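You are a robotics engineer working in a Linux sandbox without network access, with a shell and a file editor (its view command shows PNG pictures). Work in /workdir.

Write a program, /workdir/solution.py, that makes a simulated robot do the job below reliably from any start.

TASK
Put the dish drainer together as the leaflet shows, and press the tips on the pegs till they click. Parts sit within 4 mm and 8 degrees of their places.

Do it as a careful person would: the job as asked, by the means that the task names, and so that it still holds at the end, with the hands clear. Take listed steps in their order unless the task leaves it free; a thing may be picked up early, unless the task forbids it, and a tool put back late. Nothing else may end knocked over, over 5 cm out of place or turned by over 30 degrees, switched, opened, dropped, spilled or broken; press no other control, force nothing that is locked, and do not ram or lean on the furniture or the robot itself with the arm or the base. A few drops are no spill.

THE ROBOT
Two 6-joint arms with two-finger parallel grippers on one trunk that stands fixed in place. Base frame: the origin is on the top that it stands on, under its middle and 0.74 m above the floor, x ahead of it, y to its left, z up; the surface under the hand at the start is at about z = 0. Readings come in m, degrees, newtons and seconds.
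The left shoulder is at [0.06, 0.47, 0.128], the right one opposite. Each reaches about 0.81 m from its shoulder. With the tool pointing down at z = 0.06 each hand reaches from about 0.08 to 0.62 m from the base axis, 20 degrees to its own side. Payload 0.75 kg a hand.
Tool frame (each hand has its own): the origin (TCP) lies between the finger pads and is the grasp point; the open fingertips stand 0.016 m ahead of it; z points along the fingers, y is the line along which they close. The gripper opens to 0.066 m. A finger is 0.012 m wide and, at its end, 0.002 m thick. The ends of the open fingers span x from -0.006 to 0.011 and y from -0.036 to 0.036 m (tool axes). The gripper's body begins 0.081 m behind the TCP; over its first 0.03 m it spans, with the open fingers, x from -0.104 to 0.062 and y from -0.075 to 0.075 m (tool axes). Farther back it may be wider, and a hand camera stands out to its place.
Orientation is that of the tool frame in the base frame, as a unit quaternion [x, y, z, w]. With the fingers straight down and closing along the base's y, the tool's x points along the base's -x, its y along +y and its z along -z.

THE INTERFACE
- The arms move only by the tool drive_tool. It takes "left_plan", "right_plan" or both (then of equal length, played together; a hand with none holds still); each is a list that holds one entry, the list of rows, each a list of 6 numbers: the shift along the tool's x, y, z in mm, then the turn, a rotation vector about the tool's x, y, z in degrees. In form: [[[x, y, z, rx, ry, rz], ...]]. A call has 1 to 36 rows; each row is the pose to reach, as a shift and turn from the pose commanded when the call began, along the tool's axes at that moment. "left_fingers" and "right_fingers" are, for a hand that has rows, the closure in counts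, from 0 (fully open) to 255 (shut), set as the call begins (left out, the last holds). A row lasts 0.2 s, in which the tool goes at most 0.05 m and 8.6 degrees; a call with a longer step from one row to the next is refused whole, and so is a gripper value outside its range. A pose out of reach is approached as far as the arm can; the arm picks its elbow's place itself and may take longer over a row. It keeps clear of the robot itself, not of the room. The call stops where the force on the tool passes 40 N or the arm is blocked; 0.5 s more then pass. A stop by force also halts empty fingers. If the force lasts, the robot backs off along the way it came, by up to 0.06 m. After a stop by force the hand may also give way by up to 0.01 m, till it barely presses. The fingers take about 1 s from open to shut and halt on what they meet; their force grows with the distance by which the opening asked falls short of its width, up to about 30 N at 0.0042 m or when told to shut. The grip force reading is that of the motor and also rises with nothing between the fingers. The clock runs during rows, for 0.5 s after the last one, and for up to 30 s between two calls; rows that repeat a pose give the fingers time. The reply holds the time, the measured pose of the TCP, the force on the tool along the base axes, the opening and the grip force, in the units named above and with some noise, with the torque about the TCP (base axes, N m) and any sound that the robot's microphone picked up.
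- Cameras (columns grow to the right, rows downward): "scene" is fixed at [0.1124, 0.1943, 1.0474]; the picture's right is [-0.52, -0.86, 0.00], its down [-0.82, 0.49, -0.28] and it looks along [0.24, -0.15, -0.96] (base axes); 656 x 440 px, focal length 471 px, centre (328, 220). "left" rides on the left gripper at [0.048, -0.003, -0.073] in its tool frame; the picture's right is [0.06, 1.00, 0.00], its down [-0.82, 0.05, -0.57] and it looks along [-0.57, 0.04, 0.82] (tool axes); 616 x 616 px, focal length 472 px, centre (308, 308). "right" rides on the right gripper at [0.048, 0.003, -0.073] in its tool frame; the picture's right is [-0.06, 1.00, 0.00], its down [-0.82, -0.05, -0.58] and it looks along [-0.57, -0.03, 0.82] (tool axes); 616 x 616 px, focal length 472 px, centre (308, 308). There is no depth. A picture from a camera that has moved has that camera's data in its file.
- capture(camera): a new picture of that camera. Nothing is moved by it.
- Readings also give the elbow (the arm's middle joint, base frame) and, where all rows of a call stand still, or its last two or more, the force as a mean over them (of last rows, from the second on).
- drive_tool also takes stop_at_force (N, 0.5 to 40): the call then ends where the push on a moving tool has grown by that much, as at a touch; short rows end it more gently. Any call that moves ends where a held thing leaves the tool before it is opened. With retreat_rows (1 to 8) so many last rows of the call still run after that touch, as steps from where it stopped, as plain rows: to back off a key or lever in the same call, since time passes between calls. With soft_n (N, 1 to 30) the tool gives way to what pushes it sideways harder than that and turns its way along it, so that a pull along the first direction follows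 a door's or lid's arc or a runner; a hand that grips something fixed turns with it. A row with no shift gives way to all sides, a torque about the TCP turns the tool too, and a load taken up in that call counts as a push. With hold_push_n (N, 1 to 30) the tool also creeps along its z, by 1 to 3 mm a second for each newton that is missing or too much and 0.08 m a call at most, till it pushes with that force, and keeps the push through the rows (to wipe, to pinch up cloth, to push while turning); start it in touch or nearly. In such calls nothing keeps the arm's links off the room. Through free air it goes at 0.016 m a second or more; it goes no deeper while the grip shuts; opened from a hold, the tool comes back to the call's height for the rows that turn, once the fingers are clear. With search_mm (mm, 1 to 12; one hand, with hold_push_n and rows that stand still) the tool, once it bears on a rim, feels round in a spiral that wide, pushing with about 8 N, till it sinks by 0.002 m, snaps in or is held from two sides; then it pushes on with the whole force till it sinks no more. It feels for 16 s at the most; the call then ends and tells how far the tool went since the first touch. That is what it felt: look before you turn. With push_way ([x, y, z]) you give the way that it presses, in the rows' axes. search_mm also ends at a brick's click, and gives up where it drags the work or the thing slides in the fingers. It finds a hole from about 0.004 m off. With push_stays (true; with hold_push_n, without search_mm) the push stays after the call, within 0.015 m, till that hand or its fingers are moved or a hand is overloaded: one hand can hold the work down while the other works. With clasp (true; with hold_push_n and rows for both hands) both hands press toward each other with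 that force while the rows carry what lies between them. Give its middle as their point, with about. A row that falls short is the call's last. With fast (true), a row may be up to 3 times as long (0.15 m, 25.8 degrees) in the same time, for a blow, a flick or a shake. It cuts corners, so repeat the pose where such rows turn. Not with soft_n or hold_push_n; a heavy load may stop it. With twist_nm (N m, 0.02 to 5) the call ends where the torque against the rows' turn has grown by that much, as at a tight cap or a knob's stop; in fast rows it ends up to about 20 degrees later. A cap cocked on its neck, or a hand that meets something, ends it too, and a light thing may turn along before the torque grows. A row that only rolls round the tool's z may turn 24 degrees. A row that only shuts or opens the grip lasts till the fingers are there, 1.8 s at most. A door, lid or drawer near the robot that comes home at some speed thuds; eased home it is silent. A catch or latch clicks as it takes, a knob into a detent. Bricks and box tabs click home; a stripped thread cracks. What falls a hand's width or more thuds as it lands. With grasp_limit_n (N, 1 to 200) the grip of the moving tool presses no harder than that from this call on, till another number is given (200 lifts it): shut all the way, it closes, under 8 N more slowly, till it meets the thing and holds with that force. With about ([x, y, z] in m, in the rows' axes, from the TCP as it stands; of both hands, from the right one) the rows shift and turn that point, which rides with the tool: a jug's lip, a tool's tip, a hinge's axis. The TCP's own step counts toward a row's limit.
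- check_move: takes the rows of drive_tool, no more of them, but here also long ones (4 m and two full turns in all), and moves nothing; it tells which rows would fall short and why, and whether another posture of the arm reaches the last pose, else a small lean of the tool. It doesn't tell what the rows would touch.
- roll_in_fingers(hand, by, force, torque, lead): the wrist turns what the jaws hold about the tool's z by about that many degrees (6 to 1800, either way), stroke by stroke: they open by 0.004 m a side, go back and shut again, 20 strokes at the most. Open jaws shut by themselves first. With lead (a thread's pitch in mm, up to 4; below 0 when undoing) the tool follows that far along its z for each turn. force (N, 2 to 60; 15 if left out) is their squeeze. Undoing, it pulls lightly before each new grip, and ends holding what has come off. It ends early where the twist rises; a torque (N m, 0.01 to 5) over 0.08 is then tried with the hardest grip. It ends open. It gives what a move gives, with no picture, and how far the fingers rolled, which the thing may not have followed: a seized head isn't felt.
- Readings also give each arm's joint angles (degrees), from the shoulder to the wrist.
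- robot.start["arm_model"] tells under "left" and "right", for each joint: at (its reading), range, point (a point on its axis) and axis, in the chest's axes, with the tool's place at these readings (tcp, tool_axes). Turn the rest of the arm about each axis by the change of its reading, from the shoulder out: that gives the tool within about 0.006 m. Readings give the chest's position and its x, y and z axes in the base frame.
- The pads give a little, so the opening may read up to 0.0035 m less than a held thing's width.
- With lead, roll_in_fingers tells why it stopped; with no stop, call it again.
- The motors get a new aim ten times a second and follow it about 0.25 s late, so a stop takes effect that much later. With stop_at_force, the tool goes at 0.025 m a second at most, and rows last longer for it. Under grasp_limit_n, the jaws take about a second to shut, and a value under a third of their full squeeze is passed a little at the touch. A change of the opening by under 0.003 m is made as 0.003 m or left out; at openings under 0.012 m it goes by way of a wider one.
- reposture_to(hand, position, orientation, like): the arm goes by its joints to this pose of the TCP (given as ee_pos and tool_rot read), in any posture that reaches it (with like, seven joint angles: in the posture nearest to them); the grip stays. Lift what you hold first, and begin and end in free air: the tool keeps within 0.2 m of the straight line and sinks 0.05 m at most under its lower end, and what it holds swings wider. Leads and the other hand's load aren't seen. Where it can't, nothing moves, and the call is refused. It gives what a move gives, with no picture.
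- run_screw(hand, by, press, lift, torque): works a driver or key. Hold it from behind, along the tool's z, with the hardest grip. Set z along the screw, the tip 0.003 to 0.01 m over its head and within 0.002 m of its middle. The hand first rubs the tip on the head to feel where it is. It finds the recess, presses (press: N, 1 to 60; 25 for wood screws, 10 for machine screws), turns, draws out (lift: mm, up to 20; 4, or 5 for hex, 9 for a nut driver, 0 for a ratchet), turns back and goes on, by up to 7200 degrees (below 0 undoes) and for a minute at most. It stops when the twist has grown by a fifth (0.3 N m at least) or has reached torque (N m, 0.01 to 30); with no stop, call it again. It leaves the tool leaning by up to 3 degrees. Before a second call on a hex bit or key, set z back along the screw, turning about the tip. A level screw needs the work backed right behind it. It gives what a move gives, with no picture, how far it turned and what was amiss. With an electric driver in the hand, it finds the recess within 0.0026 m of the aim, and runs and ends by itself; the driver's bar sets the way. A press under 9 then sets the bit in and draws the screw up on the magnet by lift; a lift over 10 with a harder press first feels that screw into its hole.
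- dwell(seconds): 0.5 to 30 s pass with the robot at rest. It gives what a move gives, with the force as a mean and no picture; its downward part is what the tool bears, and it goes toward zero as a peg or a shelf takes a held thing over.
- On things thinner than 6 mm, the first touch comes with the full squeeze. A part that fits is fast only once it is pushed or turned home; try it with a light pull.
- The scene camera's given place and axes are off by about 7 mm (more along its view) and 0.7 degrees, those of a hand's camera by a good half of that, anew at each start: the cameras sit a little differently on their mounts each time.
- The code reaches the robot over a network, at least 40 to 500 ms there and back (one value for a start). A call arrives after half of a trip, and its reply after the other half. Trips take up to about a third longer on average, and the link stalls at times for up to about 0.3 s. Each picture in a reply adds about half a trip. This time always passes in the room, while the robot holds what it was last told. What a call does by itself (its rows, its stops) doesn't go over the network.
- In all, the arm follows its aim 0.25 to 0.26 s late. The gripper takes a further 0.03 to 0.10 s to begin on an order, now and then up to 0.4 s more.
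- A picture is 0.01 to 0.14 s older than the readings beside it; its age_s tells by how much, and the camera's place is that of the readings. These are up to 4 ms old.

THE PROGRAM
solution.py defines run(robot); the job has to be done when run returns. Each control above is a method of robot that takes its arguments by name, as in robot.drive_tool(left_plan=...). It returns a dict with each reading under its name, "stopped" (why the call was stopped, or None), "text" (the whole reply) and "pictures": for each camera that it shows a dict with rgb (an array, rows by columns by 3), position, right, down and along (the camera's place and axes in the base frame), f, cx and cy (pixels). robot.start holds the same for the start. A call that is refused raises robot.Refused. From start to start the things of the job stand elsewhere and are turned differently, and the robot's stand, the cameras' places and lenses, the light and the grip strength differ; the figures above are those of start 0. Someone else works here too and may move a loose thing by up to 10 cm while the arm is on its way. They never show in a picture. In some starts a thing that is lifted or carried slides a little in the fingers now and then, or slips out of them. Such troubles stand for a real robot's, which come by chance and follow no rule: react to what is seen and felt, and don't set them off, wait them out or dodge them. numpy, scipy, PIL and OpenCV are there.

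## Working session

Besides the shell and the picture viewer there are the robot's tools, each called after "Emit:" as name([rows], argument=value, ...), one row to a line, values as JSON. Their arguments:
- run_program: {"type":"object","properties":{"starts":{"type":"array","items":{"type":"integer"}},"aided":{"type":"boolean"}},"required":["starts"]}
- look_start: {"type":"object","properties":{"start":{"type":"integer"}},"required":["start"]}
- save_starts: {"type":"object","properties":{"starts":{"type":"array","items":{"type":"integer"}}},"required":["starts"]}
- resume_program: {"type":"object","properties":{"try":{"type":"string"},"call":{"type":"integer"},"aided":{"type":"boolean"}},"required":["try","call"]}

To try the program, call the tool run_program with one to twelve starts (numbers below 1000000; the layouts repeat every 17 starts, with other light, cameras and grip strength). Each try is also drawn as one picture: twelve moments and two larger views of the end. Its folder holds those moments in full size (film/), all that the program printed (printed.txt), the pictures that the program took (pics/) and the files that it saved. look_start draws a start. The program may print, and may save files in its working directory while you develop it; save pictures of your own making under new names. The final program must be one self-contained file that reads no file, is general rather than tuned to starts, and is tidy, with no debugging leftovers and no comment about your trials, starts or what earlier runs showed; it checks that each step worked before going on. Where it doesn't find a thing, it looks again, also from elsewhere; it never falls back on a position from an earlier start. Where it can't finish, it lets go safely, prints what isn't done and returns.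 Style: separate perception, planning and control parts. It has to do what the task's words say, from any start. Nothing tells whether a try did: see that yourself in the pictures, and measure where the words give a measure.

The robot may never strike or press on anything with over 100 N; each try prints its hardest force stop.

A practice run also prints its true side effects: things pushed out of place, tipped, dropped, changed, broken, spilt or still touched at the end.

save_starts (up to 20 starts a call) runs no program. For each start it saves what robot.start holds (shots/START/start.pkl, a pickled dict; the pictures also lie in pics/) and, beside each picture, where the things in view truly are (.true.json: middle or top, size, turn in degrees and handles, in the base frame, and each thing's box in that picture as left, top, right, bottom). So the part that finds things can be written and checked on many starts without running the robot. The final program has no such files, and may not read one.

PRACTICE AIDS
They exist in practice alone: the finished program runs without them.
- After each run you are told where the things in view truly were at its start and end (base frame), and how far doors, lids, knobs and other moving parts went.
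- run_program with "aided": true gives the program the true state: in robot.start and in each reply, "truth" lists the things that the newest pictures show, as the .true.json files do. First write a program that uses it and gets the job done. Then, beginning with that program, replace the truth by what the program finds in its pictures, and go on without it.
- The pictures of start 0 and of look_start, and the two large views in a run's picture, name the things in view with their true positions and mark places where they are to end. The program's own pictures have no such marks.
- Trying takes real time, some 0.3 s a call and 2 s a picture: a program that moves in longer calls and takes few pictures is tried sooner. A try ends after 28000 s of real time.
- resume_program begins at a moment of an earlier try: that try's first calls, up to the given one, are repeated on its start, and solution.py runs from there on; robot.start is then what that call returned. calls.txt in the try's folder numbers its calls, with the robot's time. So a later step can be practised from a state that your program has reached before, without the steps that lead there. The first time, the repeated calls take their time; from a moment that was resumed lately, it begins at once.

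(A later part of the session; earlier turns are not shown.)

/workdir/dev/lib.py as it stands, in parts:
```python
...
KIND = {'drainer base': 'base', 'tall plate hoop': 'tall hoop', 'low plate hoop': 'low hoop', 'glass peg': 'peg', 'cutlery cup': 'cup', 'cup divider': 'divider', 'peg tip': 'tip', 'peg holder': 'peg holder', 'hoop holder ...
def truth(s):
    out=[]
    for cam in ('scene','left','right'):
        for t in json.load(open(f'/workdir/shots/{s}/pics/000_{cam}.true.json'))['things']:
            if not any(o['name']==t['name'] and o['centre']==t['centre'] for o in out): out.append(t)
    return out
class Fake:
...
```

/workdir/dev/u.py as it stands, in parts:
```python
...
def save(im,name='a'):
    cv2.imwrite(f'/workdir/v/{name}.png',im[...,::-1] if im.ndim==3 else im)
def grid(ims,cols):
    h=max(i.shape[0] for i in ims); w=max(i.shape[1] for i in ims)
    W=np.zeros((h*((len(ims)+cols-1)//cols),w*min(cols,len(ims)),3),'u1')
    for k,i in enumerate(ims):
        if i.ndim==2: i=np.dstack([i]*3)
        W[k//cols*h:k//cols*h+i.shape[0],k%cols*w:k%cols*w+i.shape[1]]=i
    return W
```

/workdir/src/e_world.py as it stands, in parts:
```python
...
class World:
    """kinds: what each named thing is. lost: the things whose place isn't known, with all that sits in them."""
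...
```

```bash
cd /workdir; cat src/j_scout.py src/l_job.py
```

```text
# ======================================================================================
# Control 2: the two arms together, and looking for things with them.
# ======================================================================================

PARKED = np.radians([0, -100, 85, 0, 90, 0])
SURE_SCORE = 0.33


class Crew:
    """Moves the arms without getting in each other's way, and takes the pictures."""

    def __init__(self, robot, world):
        self.robot, self.world = robot, world
        self.arms = {side: Arm(robot, world, side) for side in SIDES}

    def look(self, camera):
        reply = self.robot.capture(camera=camera)
        self.world.listen(reply)
        return self.world.develop(camera, reply['pictures'][camera])

    def may_shift(self, side):
        return not self.world.claims[side]

    def go(self, side, postures):
        """Moves to the first of the postures that has a free way; the other arm makes room if it must and may."""
        arm = self.arms[side]
        for goal in postures[:4]:
            corners = arm.planner.route(goal)
            if corners is None and self.may_shift(other(side)) and arm.planner.route(goal, False) is not None:
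                self.park(other(side))
                corners = arm.planner.route(goal)
            if corners is not None:
                arm.travel(corners)
                return True
        return False

    def park(self, side):
        arm = self.arms[side]
        outward = np.radians([25 if side == 'left' else -25, 0, 0, 0, 0, 0])
        for goal in (PARKED, PARKED + outward):
            corners = arm.planner.route(goal) if stride(arm.joints, goal) > 0.05 else []
            if corners is not None:
                return arm.travel(corners) if corners else None

    def claim(self, side, tools):
        """Clears the other arm out of these poses of a tool, and keeps it out."""
        arm = self.arms[side]
        q = arm.linkage.solve(np.array(tools))
        if arm.planner.clearance(q, [], robot=arm.planner.other_arm()).min() < arm.planner.clearance(q, []).min():
            self.park(other(side))
        self.world.claims[side] = list(q)

    def drop_claims(self):
        self.world.claims = {side: [] for side in SIDES}

    def free_sides(self, point):
        """The hands that can be sent to look at a point, the nearer first."""
        return sorted((side for side in SIDES if self.may_shift(side)), key=lambda side: (
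            self.world.load(side) is not None, np.linalg.norm(self.world.linkages[side].shoulder - point)))

    def view(self, side, name, doubt, **ranges):
        """A picture of a thing from a telling place, or None."""
        if self.world.load(side) is None and self.arms[side].gap < FULL_GAP - 3 * MM:
            self.arms[side].set_gap(FULL_GAP)
        postures = self.arms[side].planner.views_of(name, doubt, heed_other=not self.may_shift(other(side)), **ranges)
        return self.look(side) if self.go(side, postures) else None


class Scout:
    """Finds the things, and finds them again when they have been moved."""

    def __init__(self, crew):
        self.crew, self.world = crew, crew.world

    def survey(self):
        world, crew = self.world, self.crew
        for side in SIDES:
            crew.park(side)
        shot = crew.look('scene')
        hinted = [name for name in world.kinds if name in world.lost and spot(world, shot, name)]
        self.confirm('base', hinted)
        for side in SIDES:
            self.calibrate(side)
        for name in [name for name in world.kinds if world.belief.parent[name] is None and name != 'base']:
            if name != 'leaflet' or name not in hinted:
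                self.confirm(name, hinted)
        self.sort_hoops()

    def confirm(self, name, hinted):
        if name not in hinted:
            self.find(name)
        elif not self.check(name):
            self.find(name, [self.world.pose(name)[:3, 3]])

    def check(self, name):
        """Looks at a thing from near by. True if it is there."""
        world = self.world
        reach, scores = SHAPES[world.kinds[name]].reach, []
        for side in self.crew.free_sides(world.pose(name)[:3, 3]) * 2:
            shot = self.crew.view(side, name, spread(5, 3), distances=(0.2 + 0.6 * reach, 0.3 + 0.6 * reach),
                                  elevations=(40, 80))
            if shot is not None:
                if name in ('base', 'peg holder') and name not in world.ever_found:
                    world.choose_way_round(shot, name)
                scores.append(world.see_chain(shot, name, SURE_SCORE - 0.06 * len(scores)))
                if scores[-1]:
                    world.ever_found.add(name)
                    return True
                if scores.count(0.0) == 2:
                    break
        return False

    def calibrate(self, side, views=5):
        """Looks at the base from unlike postures, which shows the joints' offsets and the camera's mount."""
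        arm, done = self.crew.arms[side], []
        for _ in range(views):
            q = arm.planner.view_postures(self.world.pose('base')[:3, 3], (0.25, 0.36), (40, 85))
            q = np.reshape(arm.planner.free_postures(q, 200, heed_other=False), (-1, 6))
            novelty = np.min([np.linalg.norm((q - p) * [1, 1, 1, 1, 1, 0.6], axis=1) for p in done]
                             + [np.full(len(q), 1.3)], 0)
            if self.crew.go(side, q[np.argsort(stride(arm.joints, q) - 2 * novelty)]):
                done.append(arm.joints)
                if self.world.see(self.crew.look(side), 'base', SURE_SCORE) == 0 and not self.check('base'):
                    self.find('base')

    def sort_hoops(self):
        """Tells the tall hoops from the low ones."""
        world = self.world
        tallness = dict.fromkeys(world.children('hoop holder'), 0.0)
        for side in self.crew.free_sides(world.pose('hoop holder')[:3, 3])[:1] * 4:
            shot = self.crew.view(side, 'hoop 2', spread(5, 3), distances=(0.26, 0.36), elevations=(30, 60))
            if shot is not None and world.see(shot, 'hoop holder'):
                for hoop in tallness:
                    tallness[hoop] += world.tallness(shot, hoop)
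                hoops = sorted(tallness, key=tallness.get)
                world.kinds.update(zip(hoops, ['low hoop'] * 2 + ['tall hoop'] * 2))
                note('tallness', tallness)  # dev
                if tallness[hoops[2]] - tallness[hoops[1]] > 0.2:
                    return
        if 'low hoop' not in world.kinds.values():
            raise Failed("the tall hoops couldn't be told from the low ones")

    def find(self, name, ruled_out=()):
        """Looks for a thing that isn't where it was thought to be: from above, then all over with the hands."""
        world, ruled_out = self.world, list(ruled_out)
        last_place = world.pose(name)[:3, 3] if name in world.ever_found else np.r_[WORK_AREA.mean(0), 0]
        world.lost.add(name)
        first = NPIC[0]  # dev
        for shot in self.search_shots(last_place):
            if world.kinds[name] not in STANDING:  # dev
                note('LOOKING for', name, last_place)  # dev
                if NPIC[0] > first + 5: raise SystemExit  # dev
                continue  # dev
            if spot(world, shot, name, ruled_out):
                if self.check(name):
                    return
                ruled_out.append(world.pose(name)[:3, 3])
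                world.lost.add(name)
        raise Failed(f"the {world.kinds[name]} wasn't found")

    def search_shots(self, centre):
        """Pictures that cover more and more of the table, round a centre first."""
        crew = self.crew
        yield crew.look('scene')
        for side in crew.free_sides(centre):
            crew.park(side)
        yield crew.look('scene')
        cells = grid_over(WORK_AREA, 0.04, 0.01)
        worth = 1 / (0.15 + np.linalg.norm(cells - centre, axis=1)) ** 2
        for _ in range(24):
            target = cells[worth.argmax()]
            worth[np.linalg.norm(cells - target, axis=1) < 0.06] *= 0.5
            for side in crew.free_sides(target):
                planner = crew.arms[side].planner
                postures = planner.free_postures(planner.view_postures(target, (0.28, 0.42), (45, 88)), 30, False)
                if crew.go(side, planner.random.permutation(postures)):
                    shot = crew.look(side)
                    near = np.linalg.norm(cells - self.world.pose('picture')[:3, 3], axis=1) < 0.55
                    worth[near & in_plain_view(self.world, shot, cells)] *= 0.15
                    yield shot
                    break

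    def trace(self, name):
        """Looks for a thing that wasn't seen where it should be, and first for what it should sit in."""
        world = self.world
        for thing in world.chain(name):
            world.belief.loosen(thing, world.slack(thing))
            if thing in world.lost or self.check(thing):
                continue
            if world.belief.parent[thing] not in SIDES:
                world.lose(thing)
                self.find(thing)

    def inspect(self, name, seat):
        """Whether a part that was let go sits in its seat."""
        world = self.world
        seen = [world.see_chain(self.crew.look(side), name) for side in SIDES]
        for _ in range(3):
            shift, angle = world.misfit(name, seat.local)
            note('final', name, seen, '%.1f mm %.1f deg' % (shift * 1000, angle), step_of(inverse(seat.local) @ world.belief.local[name])[:3] * 1000)  # dev
            if any(score and score > SURE_SCORE for score in seen) and shift < 0.0035 and angle < 6:
                return True
            world.belief.loosen(name, world.slack(name))
            if not self.check(name):
                raise Missing(name)
            seen = [1.0]
        return False

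    def review(self):
        """Checks from above that all stands where it did, and finds what doesn't."""
        world, shot = self.world, self.crew.look('scene')
        loose = [name for name in world.known() if world.belief.parent[name] is None]
        matches = {name: world.match(shot, name, flat_spread(2, 1)) for name in loose}
        for name in [name for name in world.kinds if name in world.lost]:
            self.find(name)
        for name, match in matches.items():
            if match.share > 0.6 and match.score < 0.25:
                world.belief.loosen(name, world.slack(name))
                if not self.check(name):
                    self.find(name)


# ======================================================================================
# The job: the leaflet's steps in their order, each checked before the next.
# ======================================================================================

class Job:
    """fitted: the seat of each part that is in. errand: the part under way, if any."""

    def __init__(self, robot):
        self.world = World(robot)
        self.crew = Crew(robot, self.world)
        self.scout = Scout(self.crew)
        self.fitted, self.errand = {}, None

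    def steps(self):
        """(kind, seat) for each part. Of the pegs, those far from the holder come first."""
        world = self.world

        def on_base(x, y, top):
            return Seat('base', pose(np.array([x, y, FLOOR_Z]) * MM), top - FLOOR_Z)
        for x, kind in zip(HOOP_SOCKETS, ['tall hoop'] * 2 + ['low hoop'] * 2):
            yield kind, on_base(x, 0, SOCKET_Z)
        yield 'cup', on_base(*CUP_FRAME, FRAME_Z)
        yield 'divider', Seat('cup', pose((0, 0, 3 * MM)), 86)
        shoulder = world.linkages[self.crew.free_sides(world.pose('peg holder')[:3, 3])[0]].shoulder
        seats = [on_base(x, y, SOCKET_Z) for x, y in PEG_SOCKETS]
        for seat in sorted(seats, key=lambda seat: -np.linalg.norm(seat.pose(world)[:3, 3] - shoulder)):
            yield 'peg', seat
        for peg in [name for name in self.fitted if world.kinds[name] == 'peg']:
            yield 'tip', Seat(peg, pose((0, 0, 108 * MM)), 10)

    def choose(self, kind, seat):
        world, best = self.world, None
        for name in [name for name in world.known() if world.kinds[name] == kind and name not in self.fitted]:
            for arm in self.crew.arms.values():
                best = plan_transfer(arm.planner, name, world.pose(name), world.depth(name), seat,
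                                     best.cost if best else np.inf) or best
        if best is None:
            raise Failed(f'no hand can bring a {kind} to its place')
        return best

    def fit(self, kind, seat):
        trouble = None
        for _ in range(8):
            try:
                if trouble:
                    self.recover(trouble)
                if self.errand is None:
                    self.scout.review()
                    plan = self.choose(kind, seat)
                    note('=====', plan.name, plan.side, 'lean %.0f cost %.1f' % (180 - lean_of(plan.grasp.tool), plan.cost))  # dev
                    self.errand = Errand(self.crew, plan)
                    self.errand.take()
                self.errand.put()
                done, self.errand, trouble = self.errand, None, None
                self.crew.drop_claims()
                if done.seat is seat and self.scout.inspect(done.name, seat):
                    self.fitted[done.name] = seat
                    return
            except Failed as failure:
                trouble = failure
                print(f'Setback: {trouble}.')
                note('SETBACK', ROB[0].n, trouble)  # dev
        raise Failed(f"a {kind} couldn't be fitted")

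    def recover(self, trouble):
        """Gets the hand clear, and what is known up to date."""
        errand = self.errand
        if errand:
            errand.withdraw()
            self.errand = errand if errand.is_loaded else None
        self.crew.drop_claims()
        checkpoint(self)  # dev
        if isinstance(trouble, Missing):
            self.scout.trace(trouble.name)

    def do(self):
        if not self.world.ever_found:  # dev
            self.scout.survey()
        for number, (kind, seat) in enumerate(self.steps()):
            if number >= len(self.fitted):  # dev
                checkpoint(self)  # dev
                self.fit(kind, seat)
        for side in SIDES:
            self.crew.park(side)


def run(robot):
    try:
        Job(robot).do()
    except Failed as trouble:
        print(f'Not finished: {trouble}.')
```

```bash
cd /workdir; cat src/k_handle.py; cat dev/harness.py dev/lib.py dev/lg.sh dev/ed.py dev/see.py
```

```text
# ======================================================================================
# Control 3: taking a part, and fitting it into its seat.
# ======================================================================================

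GRIP_PUSH, FULL_PUSH = 24, 40  # newtons on a tip that is held, and on one that is pressed from above


class Missing(Failed):
    """A thing isn't where it was thought to be."""

    def __init__(self, name):
        super().__init__(f"the {name} isn't where it was")
        self.name = name


class Errand:
    """One part's way through one hand."""

    def __init__(self, crew, plan):
        self.crew, self.world, self.belief = crew, crew.world, crew.world.belief
        self.name, self.grasp, self.turned, self.seat = plan.name, plan.grasp, plan.turned, plan.seat
        self.side, self.arm, self.kind = plan.side, crew.arms[plan.side], crew.world.kinds[plan.name]
        self.setbacks, self.prodded = 0, None

    @property
    def is_loaded(self):
        return self.world.load(self.side) == self.name

    def check_grip(self):
        if self.arm.gap < EMPTY_GAP:
            raise Failed(f'the {self.name} has left the fingers')

    def withdraw(self):
        """After a setback: finds out whether the part is still held, and gets clear of what is near."""
        arm, was_loaded = self.arm, self.is_loaded
        self.setbacks += 1
        arm.call(arm.robot.dwell, seconds=1.5)
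        if was_loaded and arm.gap < EMPTY_GAP:
            self.world.lose(self.name)
        if self.is_loaded:
            arm.retreat(lambda share: raised(arm.tool, share * (self.seat.depth + HOVER)))
        else:
            if not was_loaded and arm.gap < self.grasp.ajar:
                arm.set_gap(self.grasp.ajar)
            arm.retreat(lambda share: arm.tool @ pose((0, 0, -share * BACK_OFF)))

    # Taking

    def grasp_pose(self, back=0.0):
        return self.world.pose(self.name) @ self.turned @ self.grasp.tool @ pose((0, 0, -back))

    def take(self):
        arm, world, name, depth = self.arm, self.world, self.name, self.world.depth(self.name)
        planned = self.grasp_pose()
        self.crew.claim(self.side, stations(planned, depth)[::3])
        arm.set_gap(self.grasp.wide)
        if not self.crew.go(self.side, [arm.linkage.solve(self.grasp_pose(BACK_OFF))]):
            raise Failed(f'there is no free way to the {name}')
        root = world.chain(name)[0]
        self.belief.loosen(root, world.slack(root) / 4)
        if not world.see_chain(self.crew.look(self.side), name):
            raise Missing(name)
        if not is_near(self.grasp_pose(), planned, 0.015, 10):
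            raise Failed(f'the {name} has been shifted')
        self.reach()
        arm.set_gap(0)
        show('closed', arm, self.grasp_pose())  # dev
        if not max(EMPTY_GAP, self.grasp.width - 7 * MM) < arm.gap < self.grasp.width + 6 * MM:
            raise Missing(name)
        self.belief.attach(name, self.side, self.turned)
        self.belief.loosen(name, spread(1.2, 2 * world.freedom(name), self.grasp.point))
        arm.slide(raised(arm.tool, depth + HOVER), 0.008)
        self.check_grip()
        world.see(self.crew.look(self.side), name)

    def reach(self):
        arm = self.arm
        arm.slide(self.grasp_pose(0.028), 0.012)
        arm.settle(self.grasp_pose(0.028), 0.002)
        arm.slide(self.grasp_pose(), 0.008)
        show('at', arm, self.grasp_pose())  # dev
        if np.linalg.norm(arm.miss(self.grasp_pose())) > 0.007:
            raise Failed(f'the fingers met something on their way to the {self.name}')
        arm.settle(self.grasp_pose(), 0.0015, tries=2)

    # Fitting

    @property
    def in_hand(self):
        """The part's pose in the tool: as it is held, or as it stands under the fingertips that press it."""
        return self.belief.local[self.name] if self.prodded is None else self.prodded

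    @property
    def foot(self):
        return self.in_hand[:3, 3]

    def over_seat(self, height, aside=(0, 0)):
        """The tool's pose that has the part's foot this high over its seat."""
        return pose((*aside, height)) @ self.seat.pose(self.world) @ self.turned @ inverse(self.in_hand)

    @property
    def height(self):
        return self.arm.miss(self.over_seat(0), self.foot)[2]

    def put(self):
        self.carry()
        if self.seat.parent is None:
            self.lower()
            self.release()
        elif self.kind == 'tip':
            self.snap_on()
        else:
            self.enter()
            self.lower()
            self.release()

    def carry(self):
        """Brings the part over its seat, and measures it there. It may have slid on the way."""
        for _ in range(4):
            cost, turned = plan_seating(self.arm.planner, self.grasp, self.seat)
            if not np.isfinite(cost):
                raise Failed(f"the {self.name} can't be seated as it lies in the fingers")
            self.turned = turned
            hover = self.over_seat(self.seat.depth + HOVER)
            self.crew.claim(self.side, stations(self.over_seat(0), self.seat.depth)[::3])
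            if not self.crew.go(self.side, [self.arm.linkage.solve(hover)]):
                raise Failed(f'there is no free way for the {self.name}')
            if self.measure(camera_moves=True):
                return
        raise Failed(f'the {self.name} keeps sliding in the fingers')

    def measure(self, camera_moves):
        """Measures the part against its seat: with its own hand's camera, and with the other's from the side.

        True if the tool can seat it much as planned."""
        self.check_grip()
        world, watcher, planned = self.world, other(self.side), self.over_seat(0)
        scores = {name: [] for name in world.chain(self.seat.parent) + [self.name]}
        for name in scores:
            self.belief.loosen(name, world.slack(name) / (9 if name == self.name else 16))
        for count, camera in enumerate((self.side, watcher) * 2):
            doubt = self.belief.expect(self.seat.parent, self.name)[1]
            if count > 1 and np.diag(doubt)[:3].max() < (0.8 * MM) ** 2:
                break
            if camera == watcher and (camera_moves or count > 1):
                shot = self.crew.view(watcher, self.name, doubt, elevations=(20, 55))
            else:
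                shot = self.crew.look(camera)
            for name in scores if shot is not None else ():
                scores[name].append(world.see(shot, name))
        note('  rel sd', np.sqrt(np.diag(self.belief.expect(self.seat.parent, self.name)[1]))[:3] * 1000, scores)  # dev
        self.check_grip()
        for name, seen in scores.items():
            if self.seat.parent and not any(seen) and (0.0 in seen or name == self.name):
                raise Missing(name)
        return is_near(self.over_seat(0), planned, 0.012, 7)

    def line_up(self, attempt, tolerance):
        """Hovers just over the seat's mouth. Every other time that it missed, it measures anew."""
        if attempt % 2 == 0 and (attempt or self.kind == 'tip'):
            self.arm.slide(self.over_seat(self.seat.depth + 0.008), 0.006)
            if not self.measure(camera_moves=attempt == 4):
                self.arm.slide(raised(self.arm.tool, HOVER))
                self.carry()
        hover = self.over_seat(self.seat.depth + 0.003)
        self.arm.slide(hover, 0.004)
        self.arm.settle(hover, tolerance, self.foot)
        self.check_grip()
        show('over', self.arm, self.over_seat(self.seat.depth), self.foot)  # dev
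        if np.linalg.norm(self.arm.miss(hover, self.foot)) > 0.006:
            raise Failed(f"the {self.name} can't be brought over its seat")

    def enter(self):
        """Lowers the part lightly until it is felt to be in its seat's mouth."""
        rim = self.seat.depth
        for attempt in range(6):
            self.line_up(attempt, 0.0009)
            self.arm.slide(self.over_seat(rim - 0.007), 0.0025, touching=True)
            show('tap', self.arm, self.over_seat(rim), self.foot)  # dev
            for radius in (0.0015, 0.003):
                if self.height > rim - 0.0038:
                    self.wiggle(rim - 0.007, radius)
            if self.height < rim - 0.0038:
                return
        raise Failed(f"the {self.name} doesn't go into its seat")

    def wiggle(self, height, radius):
        ring = [radius * np.array([np.cos(a), np.sin(a)]) for a in np.linspace(0, 2 * np.pi, 8)]
        tools = [self.over_seat(height, aside) for aside in ring + [(0, 0)]]
        self.arm.follow(list(self.arm.linkage.solve(np.array(tools))), touching=True)
        show('wiggle', self.arm, self.over_seat(0), self.foot)  # dev

    def lower(self):
        """Goes on down in short steps, as far as the part follows."""
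        while self.height > 0.0015:
            before = self.height
            target = max(before - 0.02, -0.003)
            self.arm.slide(self.over_seat(target), 0.005, touching=True)
            show('down', self.arm, self.over_seat(0), self.foot)  # dev
            if self.seat.parent and self.height > max(target + 0.005, 0.002):
                self.wiggle(max(self.height - 0.008, -0.004), 0.0015)
            if self.height > before - 0.001:
                break
        if self.seat.parent and self.height > 0.005:
            raise Failed(f'the {self.name} sticks on its way into its seat')

    def release(self):
        self.check_grip()
        self.arm.set_gap(self.grasp.ajar)
        show('open', self.arm, self.over_seat(0), self.foot)  # dev
        self.note_seated()
        self.arm.slide(self.arm.tool @ pose((0, 0, -BACK_OFF)))

    def note_seated(self):
        parent = self.seat.parent
        self.world.add(self.name, self.kind, parent, self.seat.local @ self.turned, self.world.play(self.name, parent))

    # Pressing a tip home

    def snap_on(self):
        """Sets a tip on its stud and presses it: in the grip, and if that isn't enough, from above."""
        clicks = self.world.clicks
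        self.start_on_stud()
        held = self.in_hand
        self.release()
        for _ in range(3):
            if self.world.clicks == clicks:
                self.press_from_above(held)
        if self.world.clicks == clicks:
            raise Failed(f"the {self.name} doesn't click")
        self.note_seated()

    def start_on_stud(self):
        rim = self.seat.depth
        for attempt in range(12):
            self.line_up(attempt, 0.0006)
            self.arm.slide(self.over_seat(rim - 0.002), 0.0017, touching=True)
            show('tap', self.arm, self.over_seat(rim), self.foot)  # dev
            if self.press(GRIP_PUSH) or self.arm.gap < self.grasp.width - 4.5 * MM:
                return
            if -0.012 < self.height < rim - 0.002:
                self.measure(camera_moves=False)
                show('seen', self.arm, self.over_seat(0), self.foot)  # dev
                if self.height < rim - 0.002 and np.linalg.norm(self.arm.miss(self.over_seat(0), self.foot)[:2]) < 0.004:
                    return
            self.arm.slide(raised(self.arm.tool, rim + 0.003 - self.height), 0.004, touching=True)
        raise Failed(f"the {self.name} doesn't go onto its peg")

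    def press_from_above(self, held):
        """Presses on the tip's top with the shut fingertips, the tool leaning as it did to hold it."""
        world, arm = self.world, self.arm
        self.belief.loosen(self.seat.parent, world.slack(self.seat.parent) / 4)
        self.belief.loosen(self.name, spread((0.5, 0.5, 4), 0))
        if not any([world.see_chain(self.crew.look(side), self.name) for side in SIDES]):
            raise Missing(self.name)
        up, high = held[:3, 2], max(self.belief.local[self.name][2, 3] - self.seat.local[2, 3], 0.003)
        touch = np.array([PAD_X - 4.5 * MM * np.clip(up[0] / 0.15, -1, 1), 0, FINGERTIP_Z])
        self.prodded = pose(touch - TIP_HEIGHT * MM * up, held[:3, :3])
        arm.set_gap(0)
        arm.slide(self.over_seat(high + 0.012))
        arm.settle(self.over_seat(high + 0.006), 0.001, self.foot)
        arm.slide(self.over_seat(high - 0.001), 0.002, touching=True)
        show('prod %.1f' % (high * 1000), arm, self.over_seat(0), self.foot)  # dev
        self.press(FULL_PUSH)
        arm.slide(raised(arm.tool, 0.008), 0.004, touching=True)
        arm.slide(arm.tool @ pose((0, 0, -0.025)))
        arm.set_gap(self.grasp.wide)

    def press(self, most):
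        """Pushes straight down, harder and harder while the tip goes on. True at the click."""
        arm, drift, clicks = self.arm, np.zeros(2), self.world.clicks
        for force in range(4, most + 1, 4):
            arm.push(self.over_seat(self.height, -drift), -force * UP)
            show('press %d' % force, arm, self.over_seat(0), self.foot)  # dev
            miss = arm.miss(self.over_seat(0), self.foot)
            on_rim = force >= 12 and miss[2] > self.seat.depth - 0.002
            astray = miss[2] < -0.007 or np.linalg.norm(miss[:2]) > 0.007
            if self.world.clicks > clicks or on_rim or astray or arm.force > 34:
                break
            drift += 0.5 * miss[:2]
        arm.follow([arm.joints], touching=True)
        show('eased', arm, self.over_seat(0), self.foot)  # dev
        return self.world.clicks > clicks


# ---------------------------------------------------------------- dev harness
import pickle, time, sys, traceback, os
np.set_printoptions(precision=2, suppress=True, linewidth=220)
LOGF = open('log.txt', 'w')
T0 = time.time()
def note(*a):
    print(*a, file=LOGF, flush=True)
log = note
CALLS, MOVES, SEEN, META, ROB = [], [], [], [], []
class Counted:
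    def __init__(s, robot, n=0): s.robot, s.n, s.start, s.Refused, s.truth, s.t = robot, n, robot.start, robot.Refused, robot.start.get('truth'), 0
    def __getattr__(s, k):
        if k.startswith('__'): raise AttributeError(k)
        f = getattr(s.robot, k)
        def g(**kw):
            s.n += 1
            try: r = f(**kw)
            except s.Refused as e: log('   REFUSED', s.n, k, e); raise
            if r.get('truth'): s.truth = r['truth']
            s.t = r.get('t', s.t)
            extra = [l for l in r['text'].split('\n') if l and not l.startswith(('left_', 'right_', 'chest', 't:', 'left joints', 'right joints'))]
            if k == 'capture' and 'heard' in r['text']: log('   call', s.n, k, extra)
            if k != 'capture' and (extra or r.get('stopped')): log('   call', s.n, k, r.get('stopped'), extra)
            return r
        return g
_call = Arm.call
def call(self, control, **a):
    try: _call(self, control, **a)
    finally:
        r, s = self.reply, self.side
        CALLS.append((ROB[0].n, s, r['t'], self.aim_is_sure, self.aim.copy(), self.world.belief.angles[s].copy(), r[s + '_force'], r[s + '_ft_torque'], r[s + '_finger_gap'], self.world.load(s), r[s + '_joint angles']))
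Arm.call = call
_locate = locate
QUIET = [0]
def locate(shot, shape, expected, covariance, covers=(), *a, **k):
    m = _locate(shot, shape, expected, covariance, covers, *a, **k)
    if QUIET[0] or not hasattr(shot, 'number'): return m
    names = {id(v): n for n, v in SHAPES.items()}
    d = step_of(inverse(expected) @ m.M)
    if m.seen > 0: log('     pic', shot.number, shot.camera, names.get(id(shape), 'tip'), 'score %.2f seen %.0f share %.2f strain %.1f' % (m.score, m.seen, m.share, m.strain), d[:3] * 1000, np.degrees(d[3:]))
    SEEN.append((shot.number, names.get(id(shape), 'tip'), expected, covariance, m.M, m.score, [(names.get(id(c)), T) for c, T in covers if id(c) in names]))
    return m
_sightings = sightings
def sightings(world, shot, rest, *a, **k):
    QUIET[0] += 1
    try: out = _sightings(world, shot, rest, *a, **k)
    finally: QUIET[0] -= 1
    log('     search', shot.number, shot.camera, rest.kind, ' '.join('%.2f/%.2f(%.0f,%.0f,%.0f)' % (m.score, m.share, *T[:2, 3] * 1000, yaw_of(T)) for m, T in out[:4]))
    return out
_develop = World.develop
NPIC = [0]
def develop(self, camera, picture):
    shot = _develop(self, camera, picture); NPIC[0] += 1; shot.number = NPIC[0]
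    cv2.imwrite('s%03d.png' % shot.number, shot.rgb[..., ::-1])
    META.append((shot.number, {k: v for k, v in picture.items() if k != 'rgb'}, camera, cv2.imencode('.png', shot.blocked)[1], self.pose('picture'), ROB[0].n, ROB[0].truth, {n: (self.kinds[n], self.pose(n)) for n in self.known()}, {s: (self.belief.joints(s), self.gaps[s]) for s in SIDES}))
    return shot
World.develop = develop
def flush():
    pickle.dump((META, SEEN), open('seen.pkl', 'wb')); pickle.dump((MOVES, CALLS), open('moves.pkl', 'wb'))
def show(tag, arm, goal, point=(0, 0, 0)):
    log(' ', tag, 'c%d t%.0f' % (ROB[0].n, arm.reply['t']), 'miss', (apply(arm.tool, point) - apply(goal, point)) * 1000, np.degrees(turn_vector(arm.tool[:3, :3] @ goal[:3, :3].T)).round(1), 'F', arm.reply[arm.side + '_force'], 'gap', arm.reply[arm.side + '_finger_gap'])
def checkpoint(job):
    w = job.world; n = ROB[0].n
    if job.errand: return
    state = dict(start={k: v for k, v in ROB[0].start.items()}, n=n,
                 belief={k: v for k, v in vars(w.belief).items() if k != 'linkages'},
                 world={k: v for k, v in vars(w).items() if k not in ('linkages', 'belief')},
                 arms={s: {k: v for k, v in vars(a).items() if k not in ('robot', 'world', 'linkage', 'planner')} for s, a in job.crew.arms.items()},
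                 fitted={k: (s.parent, s.local, s.depth / MM) for k, s in job.fitted.items()})
    pickle.dump(state, open('ck%d.pkl' % n, 'wb')); log('CHECKPOINT', n, 'real %.0f' % (time.time() - T0), 'sim %.0f' % ROB[0].t); flush()
def make_job(robot):
    robot = Counted(robot); ROB[:] = [robot]
    if robot.start.get('t', 1) == 0 and 'arm_model' in robot.start: return Job(robot)
    state = pickle.load(open(open('/workdir/dev/resume.txt').read().strip(), 'rb'))
    robot.start, robot.n = state['start'], state['n']
    job = Job(robot); vars(job.world.belief).update(state['belief']); vars(job.world).update(state['world'])
    for s, a in job.crew.arms.items(): vars(a).update(state['arms'][s])
    job.__dict__.update(state.get('job', {}))
    job.fitted = {k: Seat(*v) for k, v in state['fitted'].items()}
    return job
def run(robot):
    job = make_job(robot)
    try: job.do()
    except Failed as trouble: print('Not finished:', trouble); log('NOT FINISHED', trouble)
    except SystemExit: log('EXIT')
    except Exception: log(traceback.format_exc()); raise
    finally:
        log('END real %.0f sim %.0f calls %d pics %d' % (time.time() - T0, ROB[0].t, ROB[0].n, NPIC[0])); flush()
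import glob,os
os.environ.setdefault('OMP_NUM_THREADS','1')
from u import *
for _f in sorted(glob.glob('/workdir/src/*.py')): exec(compile(open(_f).read(),_f,'exec'))
def overlay(shot,items,k=1,gam=.7,covers=()):
    im=cv2.resize((255*(shot.rgb/255.)**gam).astype('u1'),None,fx=k,fy=k,interpolation=cv2.INTER_CUBIC)
    for j,(shape,M) in enumerate(items):
        e=Edges(shot,shape,M,[it for i,it in enumerate(items) if i!=j]+list(covers),1200)
        for u,v in (shot.project(apply(M,e.points))+.5)*k-.5: cv2.circle(im,(int(round(u)),int(round(v))),0 if k<2 else 1,[(255,0,0),(0,160,255),(255,0,255),(255,255,0)][j%4],-1)
    return im
def readT(r,s): return pose(r[s+'_ee_pos'],Rot.from_quat(r[s+'_tool_rot']).as_matrix())
KIND = {'drainer base': 'base', 'tall plate hoop': 'tall hoop', 'low plate hoop': 'low hoop', 'glass peg': 'peg', 'cutlery cup': 'cup', 'cup divider': 'divider', 'peg tip': 'tip', 'peg holder': 'peg holder', 'hoop holder': 'hoop holder', 'drainer leaflet': 'leaflet'}
def truth(s):
    out=[]
    for cam in ('scene','left','right'):
        for t in json.load(open(f'/workdir/shots/{s}/pics/000_{cam}.true.json'))['things']:
            if not any(o['name']==t['name'] and o['centre']==t['centre'] for o in out): out.append(t)
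    return out
class Fake:
    def __init__(s,n): s.start=pickle.load(open(f'/workdir/shots/{n}/start.pkl','rb'))
def trueworld(s):
    world=World(Fake(s)); n=0
    for t in truth(s):
        k = KIND.get(t['name']); T = upright(*t['centre'][:2], t['yaw'])
        if k in ('base', 'hoop holder', 'peg holder', 'cup', 'leaflet'): world.add(k, k, None, T, flat_spread(3, 1.5))
        if k == 'tip': world.add('tip %d' % n, k, None, T, flat_spread(3, 0)); n += 1
    if 'hoop holder' in world.kinds:
      for i, (k, x) in enumerate(HOLDER_HOOPS): world.add('hoop %d' % i, k, 'hoop holder', pose((x * MM, 0, HOLDER_Z * MM)), spread(.4, (.3, 1.2, .3)))
    if 'peg holder' in world.kinds:
      for i, x in enumerate(HOLDER_PEGS): world.add('peg %d' % i, 'peg', 'peg holder', pose((x * MM, 0, HOLDER_Z * MM)), spread(.4, (1, 1, .01)))
      world.add('divider', 'divider', 'peg holder', pose((HOLDER_DIVIDER * MM, 0, HOLDER_Z * MM)), spread((1.5,.5,.5), (1.5, .5, .5)))
    return world
def note(*a): print(*a)
class Dummy:
    Refused=RuntimeError
    def __init__(s,start): s.start=start
def loadck(path):
    state=pickle.load(open(glob.glob('/workdir/runs/'+path)[0],'rb'))
    job=Job(Dummy(state['start'])); vars(job.world.belief).update(state['belief']); vars(job.world).update(state['world'])
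    job.fitted={k:Seat(*v) for k,v in state['fitted'].items()}
    return job
#!/bin/bash
# lg.sh RUN [regex]: compact view of a run's log
grep -E "${2:-^(=====|SETBACK|final|NOT|END|EXIT|LOOK|Trace|   call|   REF)}" /workdir/runs/$1*/log.txt -h | sed -E 's/ t[0-9]+ miss//; s/ gap 0.0/ g/; s/([0-9]\.[0-9]{2})[0-9]{3,}/\1/g; s/np.float64//g; s/  +/ /g; s/\[ /[/g; s/ \]/]/g' | cut -c1-${3:-170}
import glob
def sub(p,a,b):
    p=glob.glob(f'/workdir/src/{p}*')[0] if '/' not in p else '/workdir/'+p
    s=open(p).read()
    if s.count(a)!=1: print('!!! NO UNIQUE MATCH',p,s.count(a),a[:70]); return
    open(p,'w').write(s.replace(a,b))
# see.py RUN pics... [-k scale] [-c kind] [-n] : overlays of fitted poses -> v/a.png
import sys
from lib import *
def runpath(r): return sorted(glob.glob(f'/workdir/runs/{r}*'))[0]
def getshot(run,meta):
    n,p,cam,blk,T=meta[:5]
    S=Shot(dict(p,rgb=cv2.imread(f'{run}/s{n:03d}.png')[...,::-1].copy())); S.blocked=cv2.imdecode(blk,0); S.camera=cam; S.number=n; S.T=T
    return S
if __name__=='__main__':
    a=sys.argv[1:]; opt={}
    for f in ('-k','-c','-cols','-w'):
        if f in a: i=a.index(f); opt[f]=a[i+1]; del a[i:i+2]
    plain='-n' in a; a=[x for x in a if x!='-n']
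    run=runpath(a[0]); META,SEEN=pickle.load(open(run+'/seen.pkl','rb')); M={m[0]:m for m in META}; ims=[]
    for n in map(int,a[1:]):
        S=getshot(run,M[n]); its={}
        for s in SEEN:
            if s[0]==n: its[(s[1],tuple(s[2][:3,3].round(2)))]=s
        its=list(its.values()); k=float(opt.get('-k',1))
        c=[s for s in its if s[1]==opt.get('-c')]
        if c:
            uv=S.project(apply(c[-1][4],SHAPES[c[-1][1]].vertices)); mid=(uv.min(0)+uv.max(0))/2; h=max(40,(uv.max(0)-uv.min(0)).max()*.65); W=int(opt.get('-w',400)); k=W/(2*h)
        im=overlay(S,[] if plain else [(SHAPES[s[1]],s[4]) for s in its],k,.7) if k>=1 else cv2.resize(overlay(S,[] if plain else [(SHAPES[s[1]],s[4]) for s in its],1,.7),None,fx=k,fy=k,interpolation=cv2.INTER_AREA)
        if c: im=cv2.warpAffine(im,np.array([[1,0,W/2-mid[0]*k],[0,1,W/2-mid[1]*k]]).round(),(W,W))
        cv2.putText(im,str(n),(3,14),0,.5,(255,255,0),1); ims.append(im)
    save(grid(ims,int(opt.get('-cols',3))))
```

```bash
cd /workdir; ls runs | tail -12; ls runs/017_start3 | head -20; cat dev/u.py
```

```text
012_start0
013_start1
013_start2
014_start1
015_start1
016_start1
017_start10
017_start3
017_start5
017_start6
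017_start8
017_start9
calls.txt
film
film.png
log.txt
moves.pkl
pics
printed.txt
s001.png
s002.png
s003.png
s004.png
s005.png
s006.png
s007.png
s008.png
s009.png
s010.png
s011.png
s012.png
s013.png
import numpy as np, cv2, json, glob, pickle
from scipy.spatial.transform import Rotation as Rot
np.set_printoptions(precision=4, suppress=True, linewidth=200)
def load(path):
    d=json.load(open(path[:-4]+'.json'))
    d={k:(np.array(v) if isinstance(v,list) else v) for k,v in d.items()}
    d['rgb']=cv2.imread(path)[...,::-1].copy()
    return d
def camT(p):
    T=np.eye(4); T[:3,:3]=Rot.from_matrix(np.c_[p['right'],p['down'],p['along']]).as_matrix(); T[:3,3]=p['position']; return T
def flat(x,y,yaw,z=0):
    T=np.eye(4); T[:3,:3]=Rot.from_euler('z',yaw,degrees=True).as_matrix(); T[:3,3]=x,y,z; return T
def proj(p,M,P):
    Q=P@M[:3,:3].T+M[:3,3]
    return np.stack([p['cx']+p['f']*Q[...,0]/Q[...,2],p['cy']+p['f']*Q[...,1]/Q[...,2]],-1)
def rectify(p,M,z,xr,yr,res):
    X,Y=np.meshgrid(np.arange(xr[0],xr[1],res),np.arange(yr[1],yr[0],-res))
    uv=proj(p,M,np.stack([X,Y,X*0+z],-1)).astype('f4')
    return cv2.remap(p['rgb'],uv[...,0],uv[...,1],cv2.INTER_CUBIC)
def save(im,name='a'):
    cv2.imwrite(f'/workdir/v/{name}.png',im[...,::-1] if im.ndim==3 else im)
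def grid(ims,cols):
    h=max(i.shape[0] for i in ims); w=max(i.shape[1] for i in ims)
    W=np.zeros((h*((len(ims)+cols-1)//cols),w*min(cols,len(ims)),3),'u1')
    for k,i in enumerate(ims):
        if i.ndim==2: i=np.dstack([i]*3)
        W[k//cols*h:k//cols*h+i.shape[0],k%cols*w:k%cols*w+i.shape[1]]=i
    return W
```

View /workdir/start0/pics/000_scene.png

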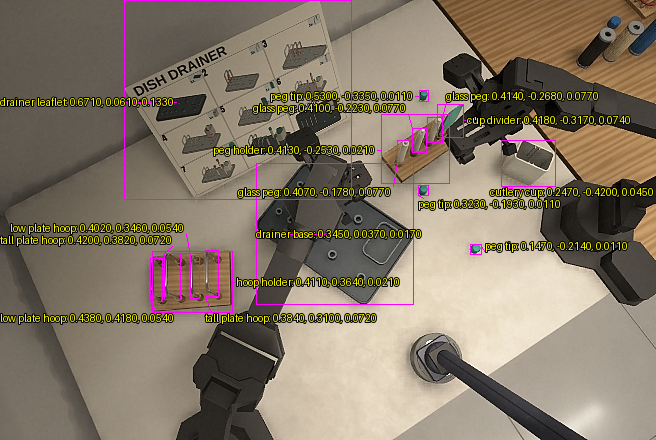

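```bash
cd /workdir/dev; python -c "
from u import *
ims=[cv2.imread(f'/workdir/runs/017_start{s}/s001.png')[...,::-1] for s in (3,5,6,8,9,10)]
save(grid([cv2.resize(i,None,fx=.75,fy=.75,interpolation=cv2.INTER_AREA) for i in ims],3))
"; python - <<'E'
from lib import *
for s in range(17):
    st=Fake(s).start; p=st['pictures']['scene']
    w=World(Fake(s))
    print(s,np.round(p['position'],2),np.round(p['along'],2),'f',round(p['f']), 'sh',w.linkages['left'].shoulder.round(2),w.linkages['right'].shoulder.round(2))
    print('    ',' '.join('%s(%.2f,%.2f)'%(KIND[t['name']][:6],*t['centre'][:2]) for t in truth(s) if KIND.get(t['name']) in ('base','cup','leaflet','hoop holder','peg holder','tip')), [t['name'] for t in truth(s) if t['name'] not in KIND])
print(np.degrees(w.linkages['left'].limits).round(), np.degrees(w.linkages['right'].limits).round())
E
```

```text
0 [0.11 0.19 1.05] [ 0.24 -0.15 -0.96] f 471 sh [0.06 0.47 0.13] [ 0.06 -0.47  0.13]
     base(0.34,0.04) cup(0.25,-0.42) tip(0.15,-0.21) tip(0.32,-0.19) tip(0.53,-0.34) peg ho(0.41,-0.25) leafle(0.67,0.06) hoop h(0.41,0.36) []
1 [0.11 0.19 1.07] [ 0.25 -0.15 -0.96] f 481 sh [0.06 0.47 0.13] [ 0.06 -0.47  0.13]
     base(0.24,0.07) cup(0.26,-0.34) tip(0.26,-0.47) tip(0.41,-0.11) tip(0.43,-0.42) peg ho(0.48,-0.20) leafle(0.65,0.14) hoop h(0.45,0.32) []
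2 [0.13 0.25 1.08] [ 0.25 -0.22 -0.94] f 499 sh [0.06 0.47 0.13] [ 0.06 -0.47  0.13]
     base(0.25,0.06) cup(0.34,-0.38) tip(0.29,-0.26) tip(0.30,-0.14) tip(0.32,-0.23) peg ho(0.46,-0.20) hoop h(0.33,0.36) leafle(0.64,0.10) []
3 [-0.62 -0.85  1.38] [ 0.57  0.44 -0.69] f 604 sh [0.06 0.47 0.13] [ 0.06 -0.47  0.13]
     base(0.30,-0.01) cup(0.21,-0.39) tip(0.42,-0.39) tip(0.38,-0.50) tip(0.37,-0.23) peg ho(0.51,-0.25) leafle(0.60,0.10) hoop h(0.34,0.33) []
4 [-0.16 -0.13  1.32] [ 0.34  0.11 -0.93] f 604 sh [0.06 0.47 0.13] [ 0.06 -0.47  0.13]
     base(0.26,-0.00) cup(0.48,-0.24) tip(0.20,-0.35) tip(0.45,-0.11) tip(0.40,-0.14) peg ho(0.36,-0.31) leafle(0.59,0.10) hoop h(0.26,0.28) []
5 [-0.43 -0.49  0.76] [ 0.69  0.39 -0.61] f 489 sh [0.06 0.47 0.13] [ 0.06 -0.47  0.13]
     base(0.23,-0.03) cup(0.32,-0.56) tip(0.32,-0.29) tip(0.63,-0.24) tip(0.23,-0.22) peg ho(0.42,-0.34) hoop h(0.29,0.21) leafle(0.60,0.05) []
6 [ 0.01 -0.73  0.75] [ 0.34  0.68 -0.65] f 585 sh [0.06 0.47 0.13] [ 0.06 -0.47  0.13]
     base(0.26,0.06) cup(0.47,-0.43) tip(0.51,-0.01) tip(0.57,-0.22) tip(0.20,-0.17) peg ho(0.38,-0.24) hoop h(0.28,0.34) leafle(0.65,0.04) []
7 [0.09 0.07 1.08] [ 0.2  -0.02 -0.98] f 524 sh [0.06 0.47 0.13] [ 0.06 -0.47  0.13]
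     base(0.32,0.04) cup(0.17,-0.34) tip(0.50,-0.11) tip(0.17,-0.17) tip(0.31,-0.24) peg ho(0.46,-0.27) hoop h(0.28,0.35) leafle(0.64,0.09) []
8 [ 0.04 -0.24  1.04] [ 0.32  0.2  -0.93] f 488 sh [0.06 0.47 0.13] [ 0.06 -0.47  0.13]
     base(0.34,0.06) cup(0.15,-0.07) tip(0.24,-0.20) tip(0.46,-0.41) tip(0.18,-0.37) leafle(0.61,0.10) peg ho(0.45,-0.28) hoop h(0.39,0.34) []
9 [-0.05  0.44  1.34] [ 0.19 -0.27 -0.94] f 599 sh [0.06 0.47 0.13] [ 0.06 -0.47  0.13]
     base(0.24,0.00) cup(0.18,-0.30) tip(0.20,-0.16) tip(0.45,-0.27) tip(0.24,-0.20) peg ho(0.38,-0.28) leafle(0.57,0.02) hoop h(0.28,0.33) []
10 [-0.02  0.17  1.03] [ 0.36 -0.15 -0.92] f 496 sh [0.06 0.47 0.13] [ 0.06 -0.47  0.13]
     base(0.23,-0.04) cup(0.21,-0.29) tip(0.32,-0.25) tip(0.42,0.11) tip(0.54,-0.29) peg ho(0.44,-0.26) leafle(0.60,0.07) hoop h(0.33,0.32) []
11 [-0.08 -0.01  0.65] [ 0.59 -0.04 -0.81] f 281 sh [0.06 0.47 0.13] [ 0.06 -0.47  0.13]
     base(0.25,0.03) cup(0.20,-0.17) tip(0.36,-0.37) tip(0.49,0.06) tip(0.47,-0.04) peg ho(0.46,-0.26) hoop h(0.46,0.28) leafle(0.66,0.10) []
12 [ 0.03 -0.1   1.23] [ 0.26  0.12 -0.96] f 579 sh [0.06 0.47 0.13] [ 0.06 -0.47  0.13]
     base(0.37,0.05) cup(0.44,-0.44) tip(0.66,-0.24) tip(0.30,-0.42) tip(0.24,-0.38) leafle(0.65,0.04) ['sediment cartridge', 'carbon cartridge', 'mineral cartridge']
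13 [-0.09 -0.13  1.06] [ 0.37  0.18 -0.91] f 578 sh [0.06 0.47 0.13] [ 0.06 -0.47  0.13]
     base(0.22,0.06) cup(0.28,-0.47) tip(0.21,-0.19) tip(0.39,-0.03) tip(0.27,-0.38) leafle(0.54,0.11) peg ho(0.34,-0.24) hoop h(0.29,0.34) []
14 [-0.13 -0.17  1.39] [ 0.27  0.15 -0.95] f 604 sh [0.06 0.47 0.13] [ 0.06 -0.47  0.13]
     base(0.31,0.02) cup(0.13,-0.24) tip(0.28,-0.21) tip(0.10,-0.34) tip(0.59,-0.29) peg ho(0.37,-0.29) leafle(0.62,-0.03) hoop h(0.23,0.31) []
15 [-0.05 -0.81  1.13] [ 0.25  0.6  -0.76] f 570 sh [0.06 0.47 0.13] [ 0.06 -0.47  0.13]
     base(0.41,0.04) cup(0.26,-0.41) tip(0.25,0.07) tip(0.34,-0.22) tip(0.23,-0.32) peg ho(0.45,-0.25) leafle(0.65,0.02) hoop h(0.31,0.34) []
16 [-0.03 -0.91  1.05] [ 0.24  0.69 -0.69] f 604 sh [0.06 0.47 0.13] [ 0.06 -0.47  0.13]
     base(0.23,0.03) cup(0.40,-0.41) tip(0.52,-0.29) tip(0.30,-0.23) tip(0.41,0.05) peg ho(0.44,-0.24) hoop h(0.41,0.32) leafle(0.62,0.02) []
[[-175.  175.]
 [-183.   -9.]
 [  -9.  167.]
 [-175.  175.]
 [-105.  126.]
 [-175.  175.]] [[-175.  175.]
 [-183.   -9.]
 [  -9.  167.]
 [-175.  175.]
 [-105.  126.]
 [-175.  175.]]
```

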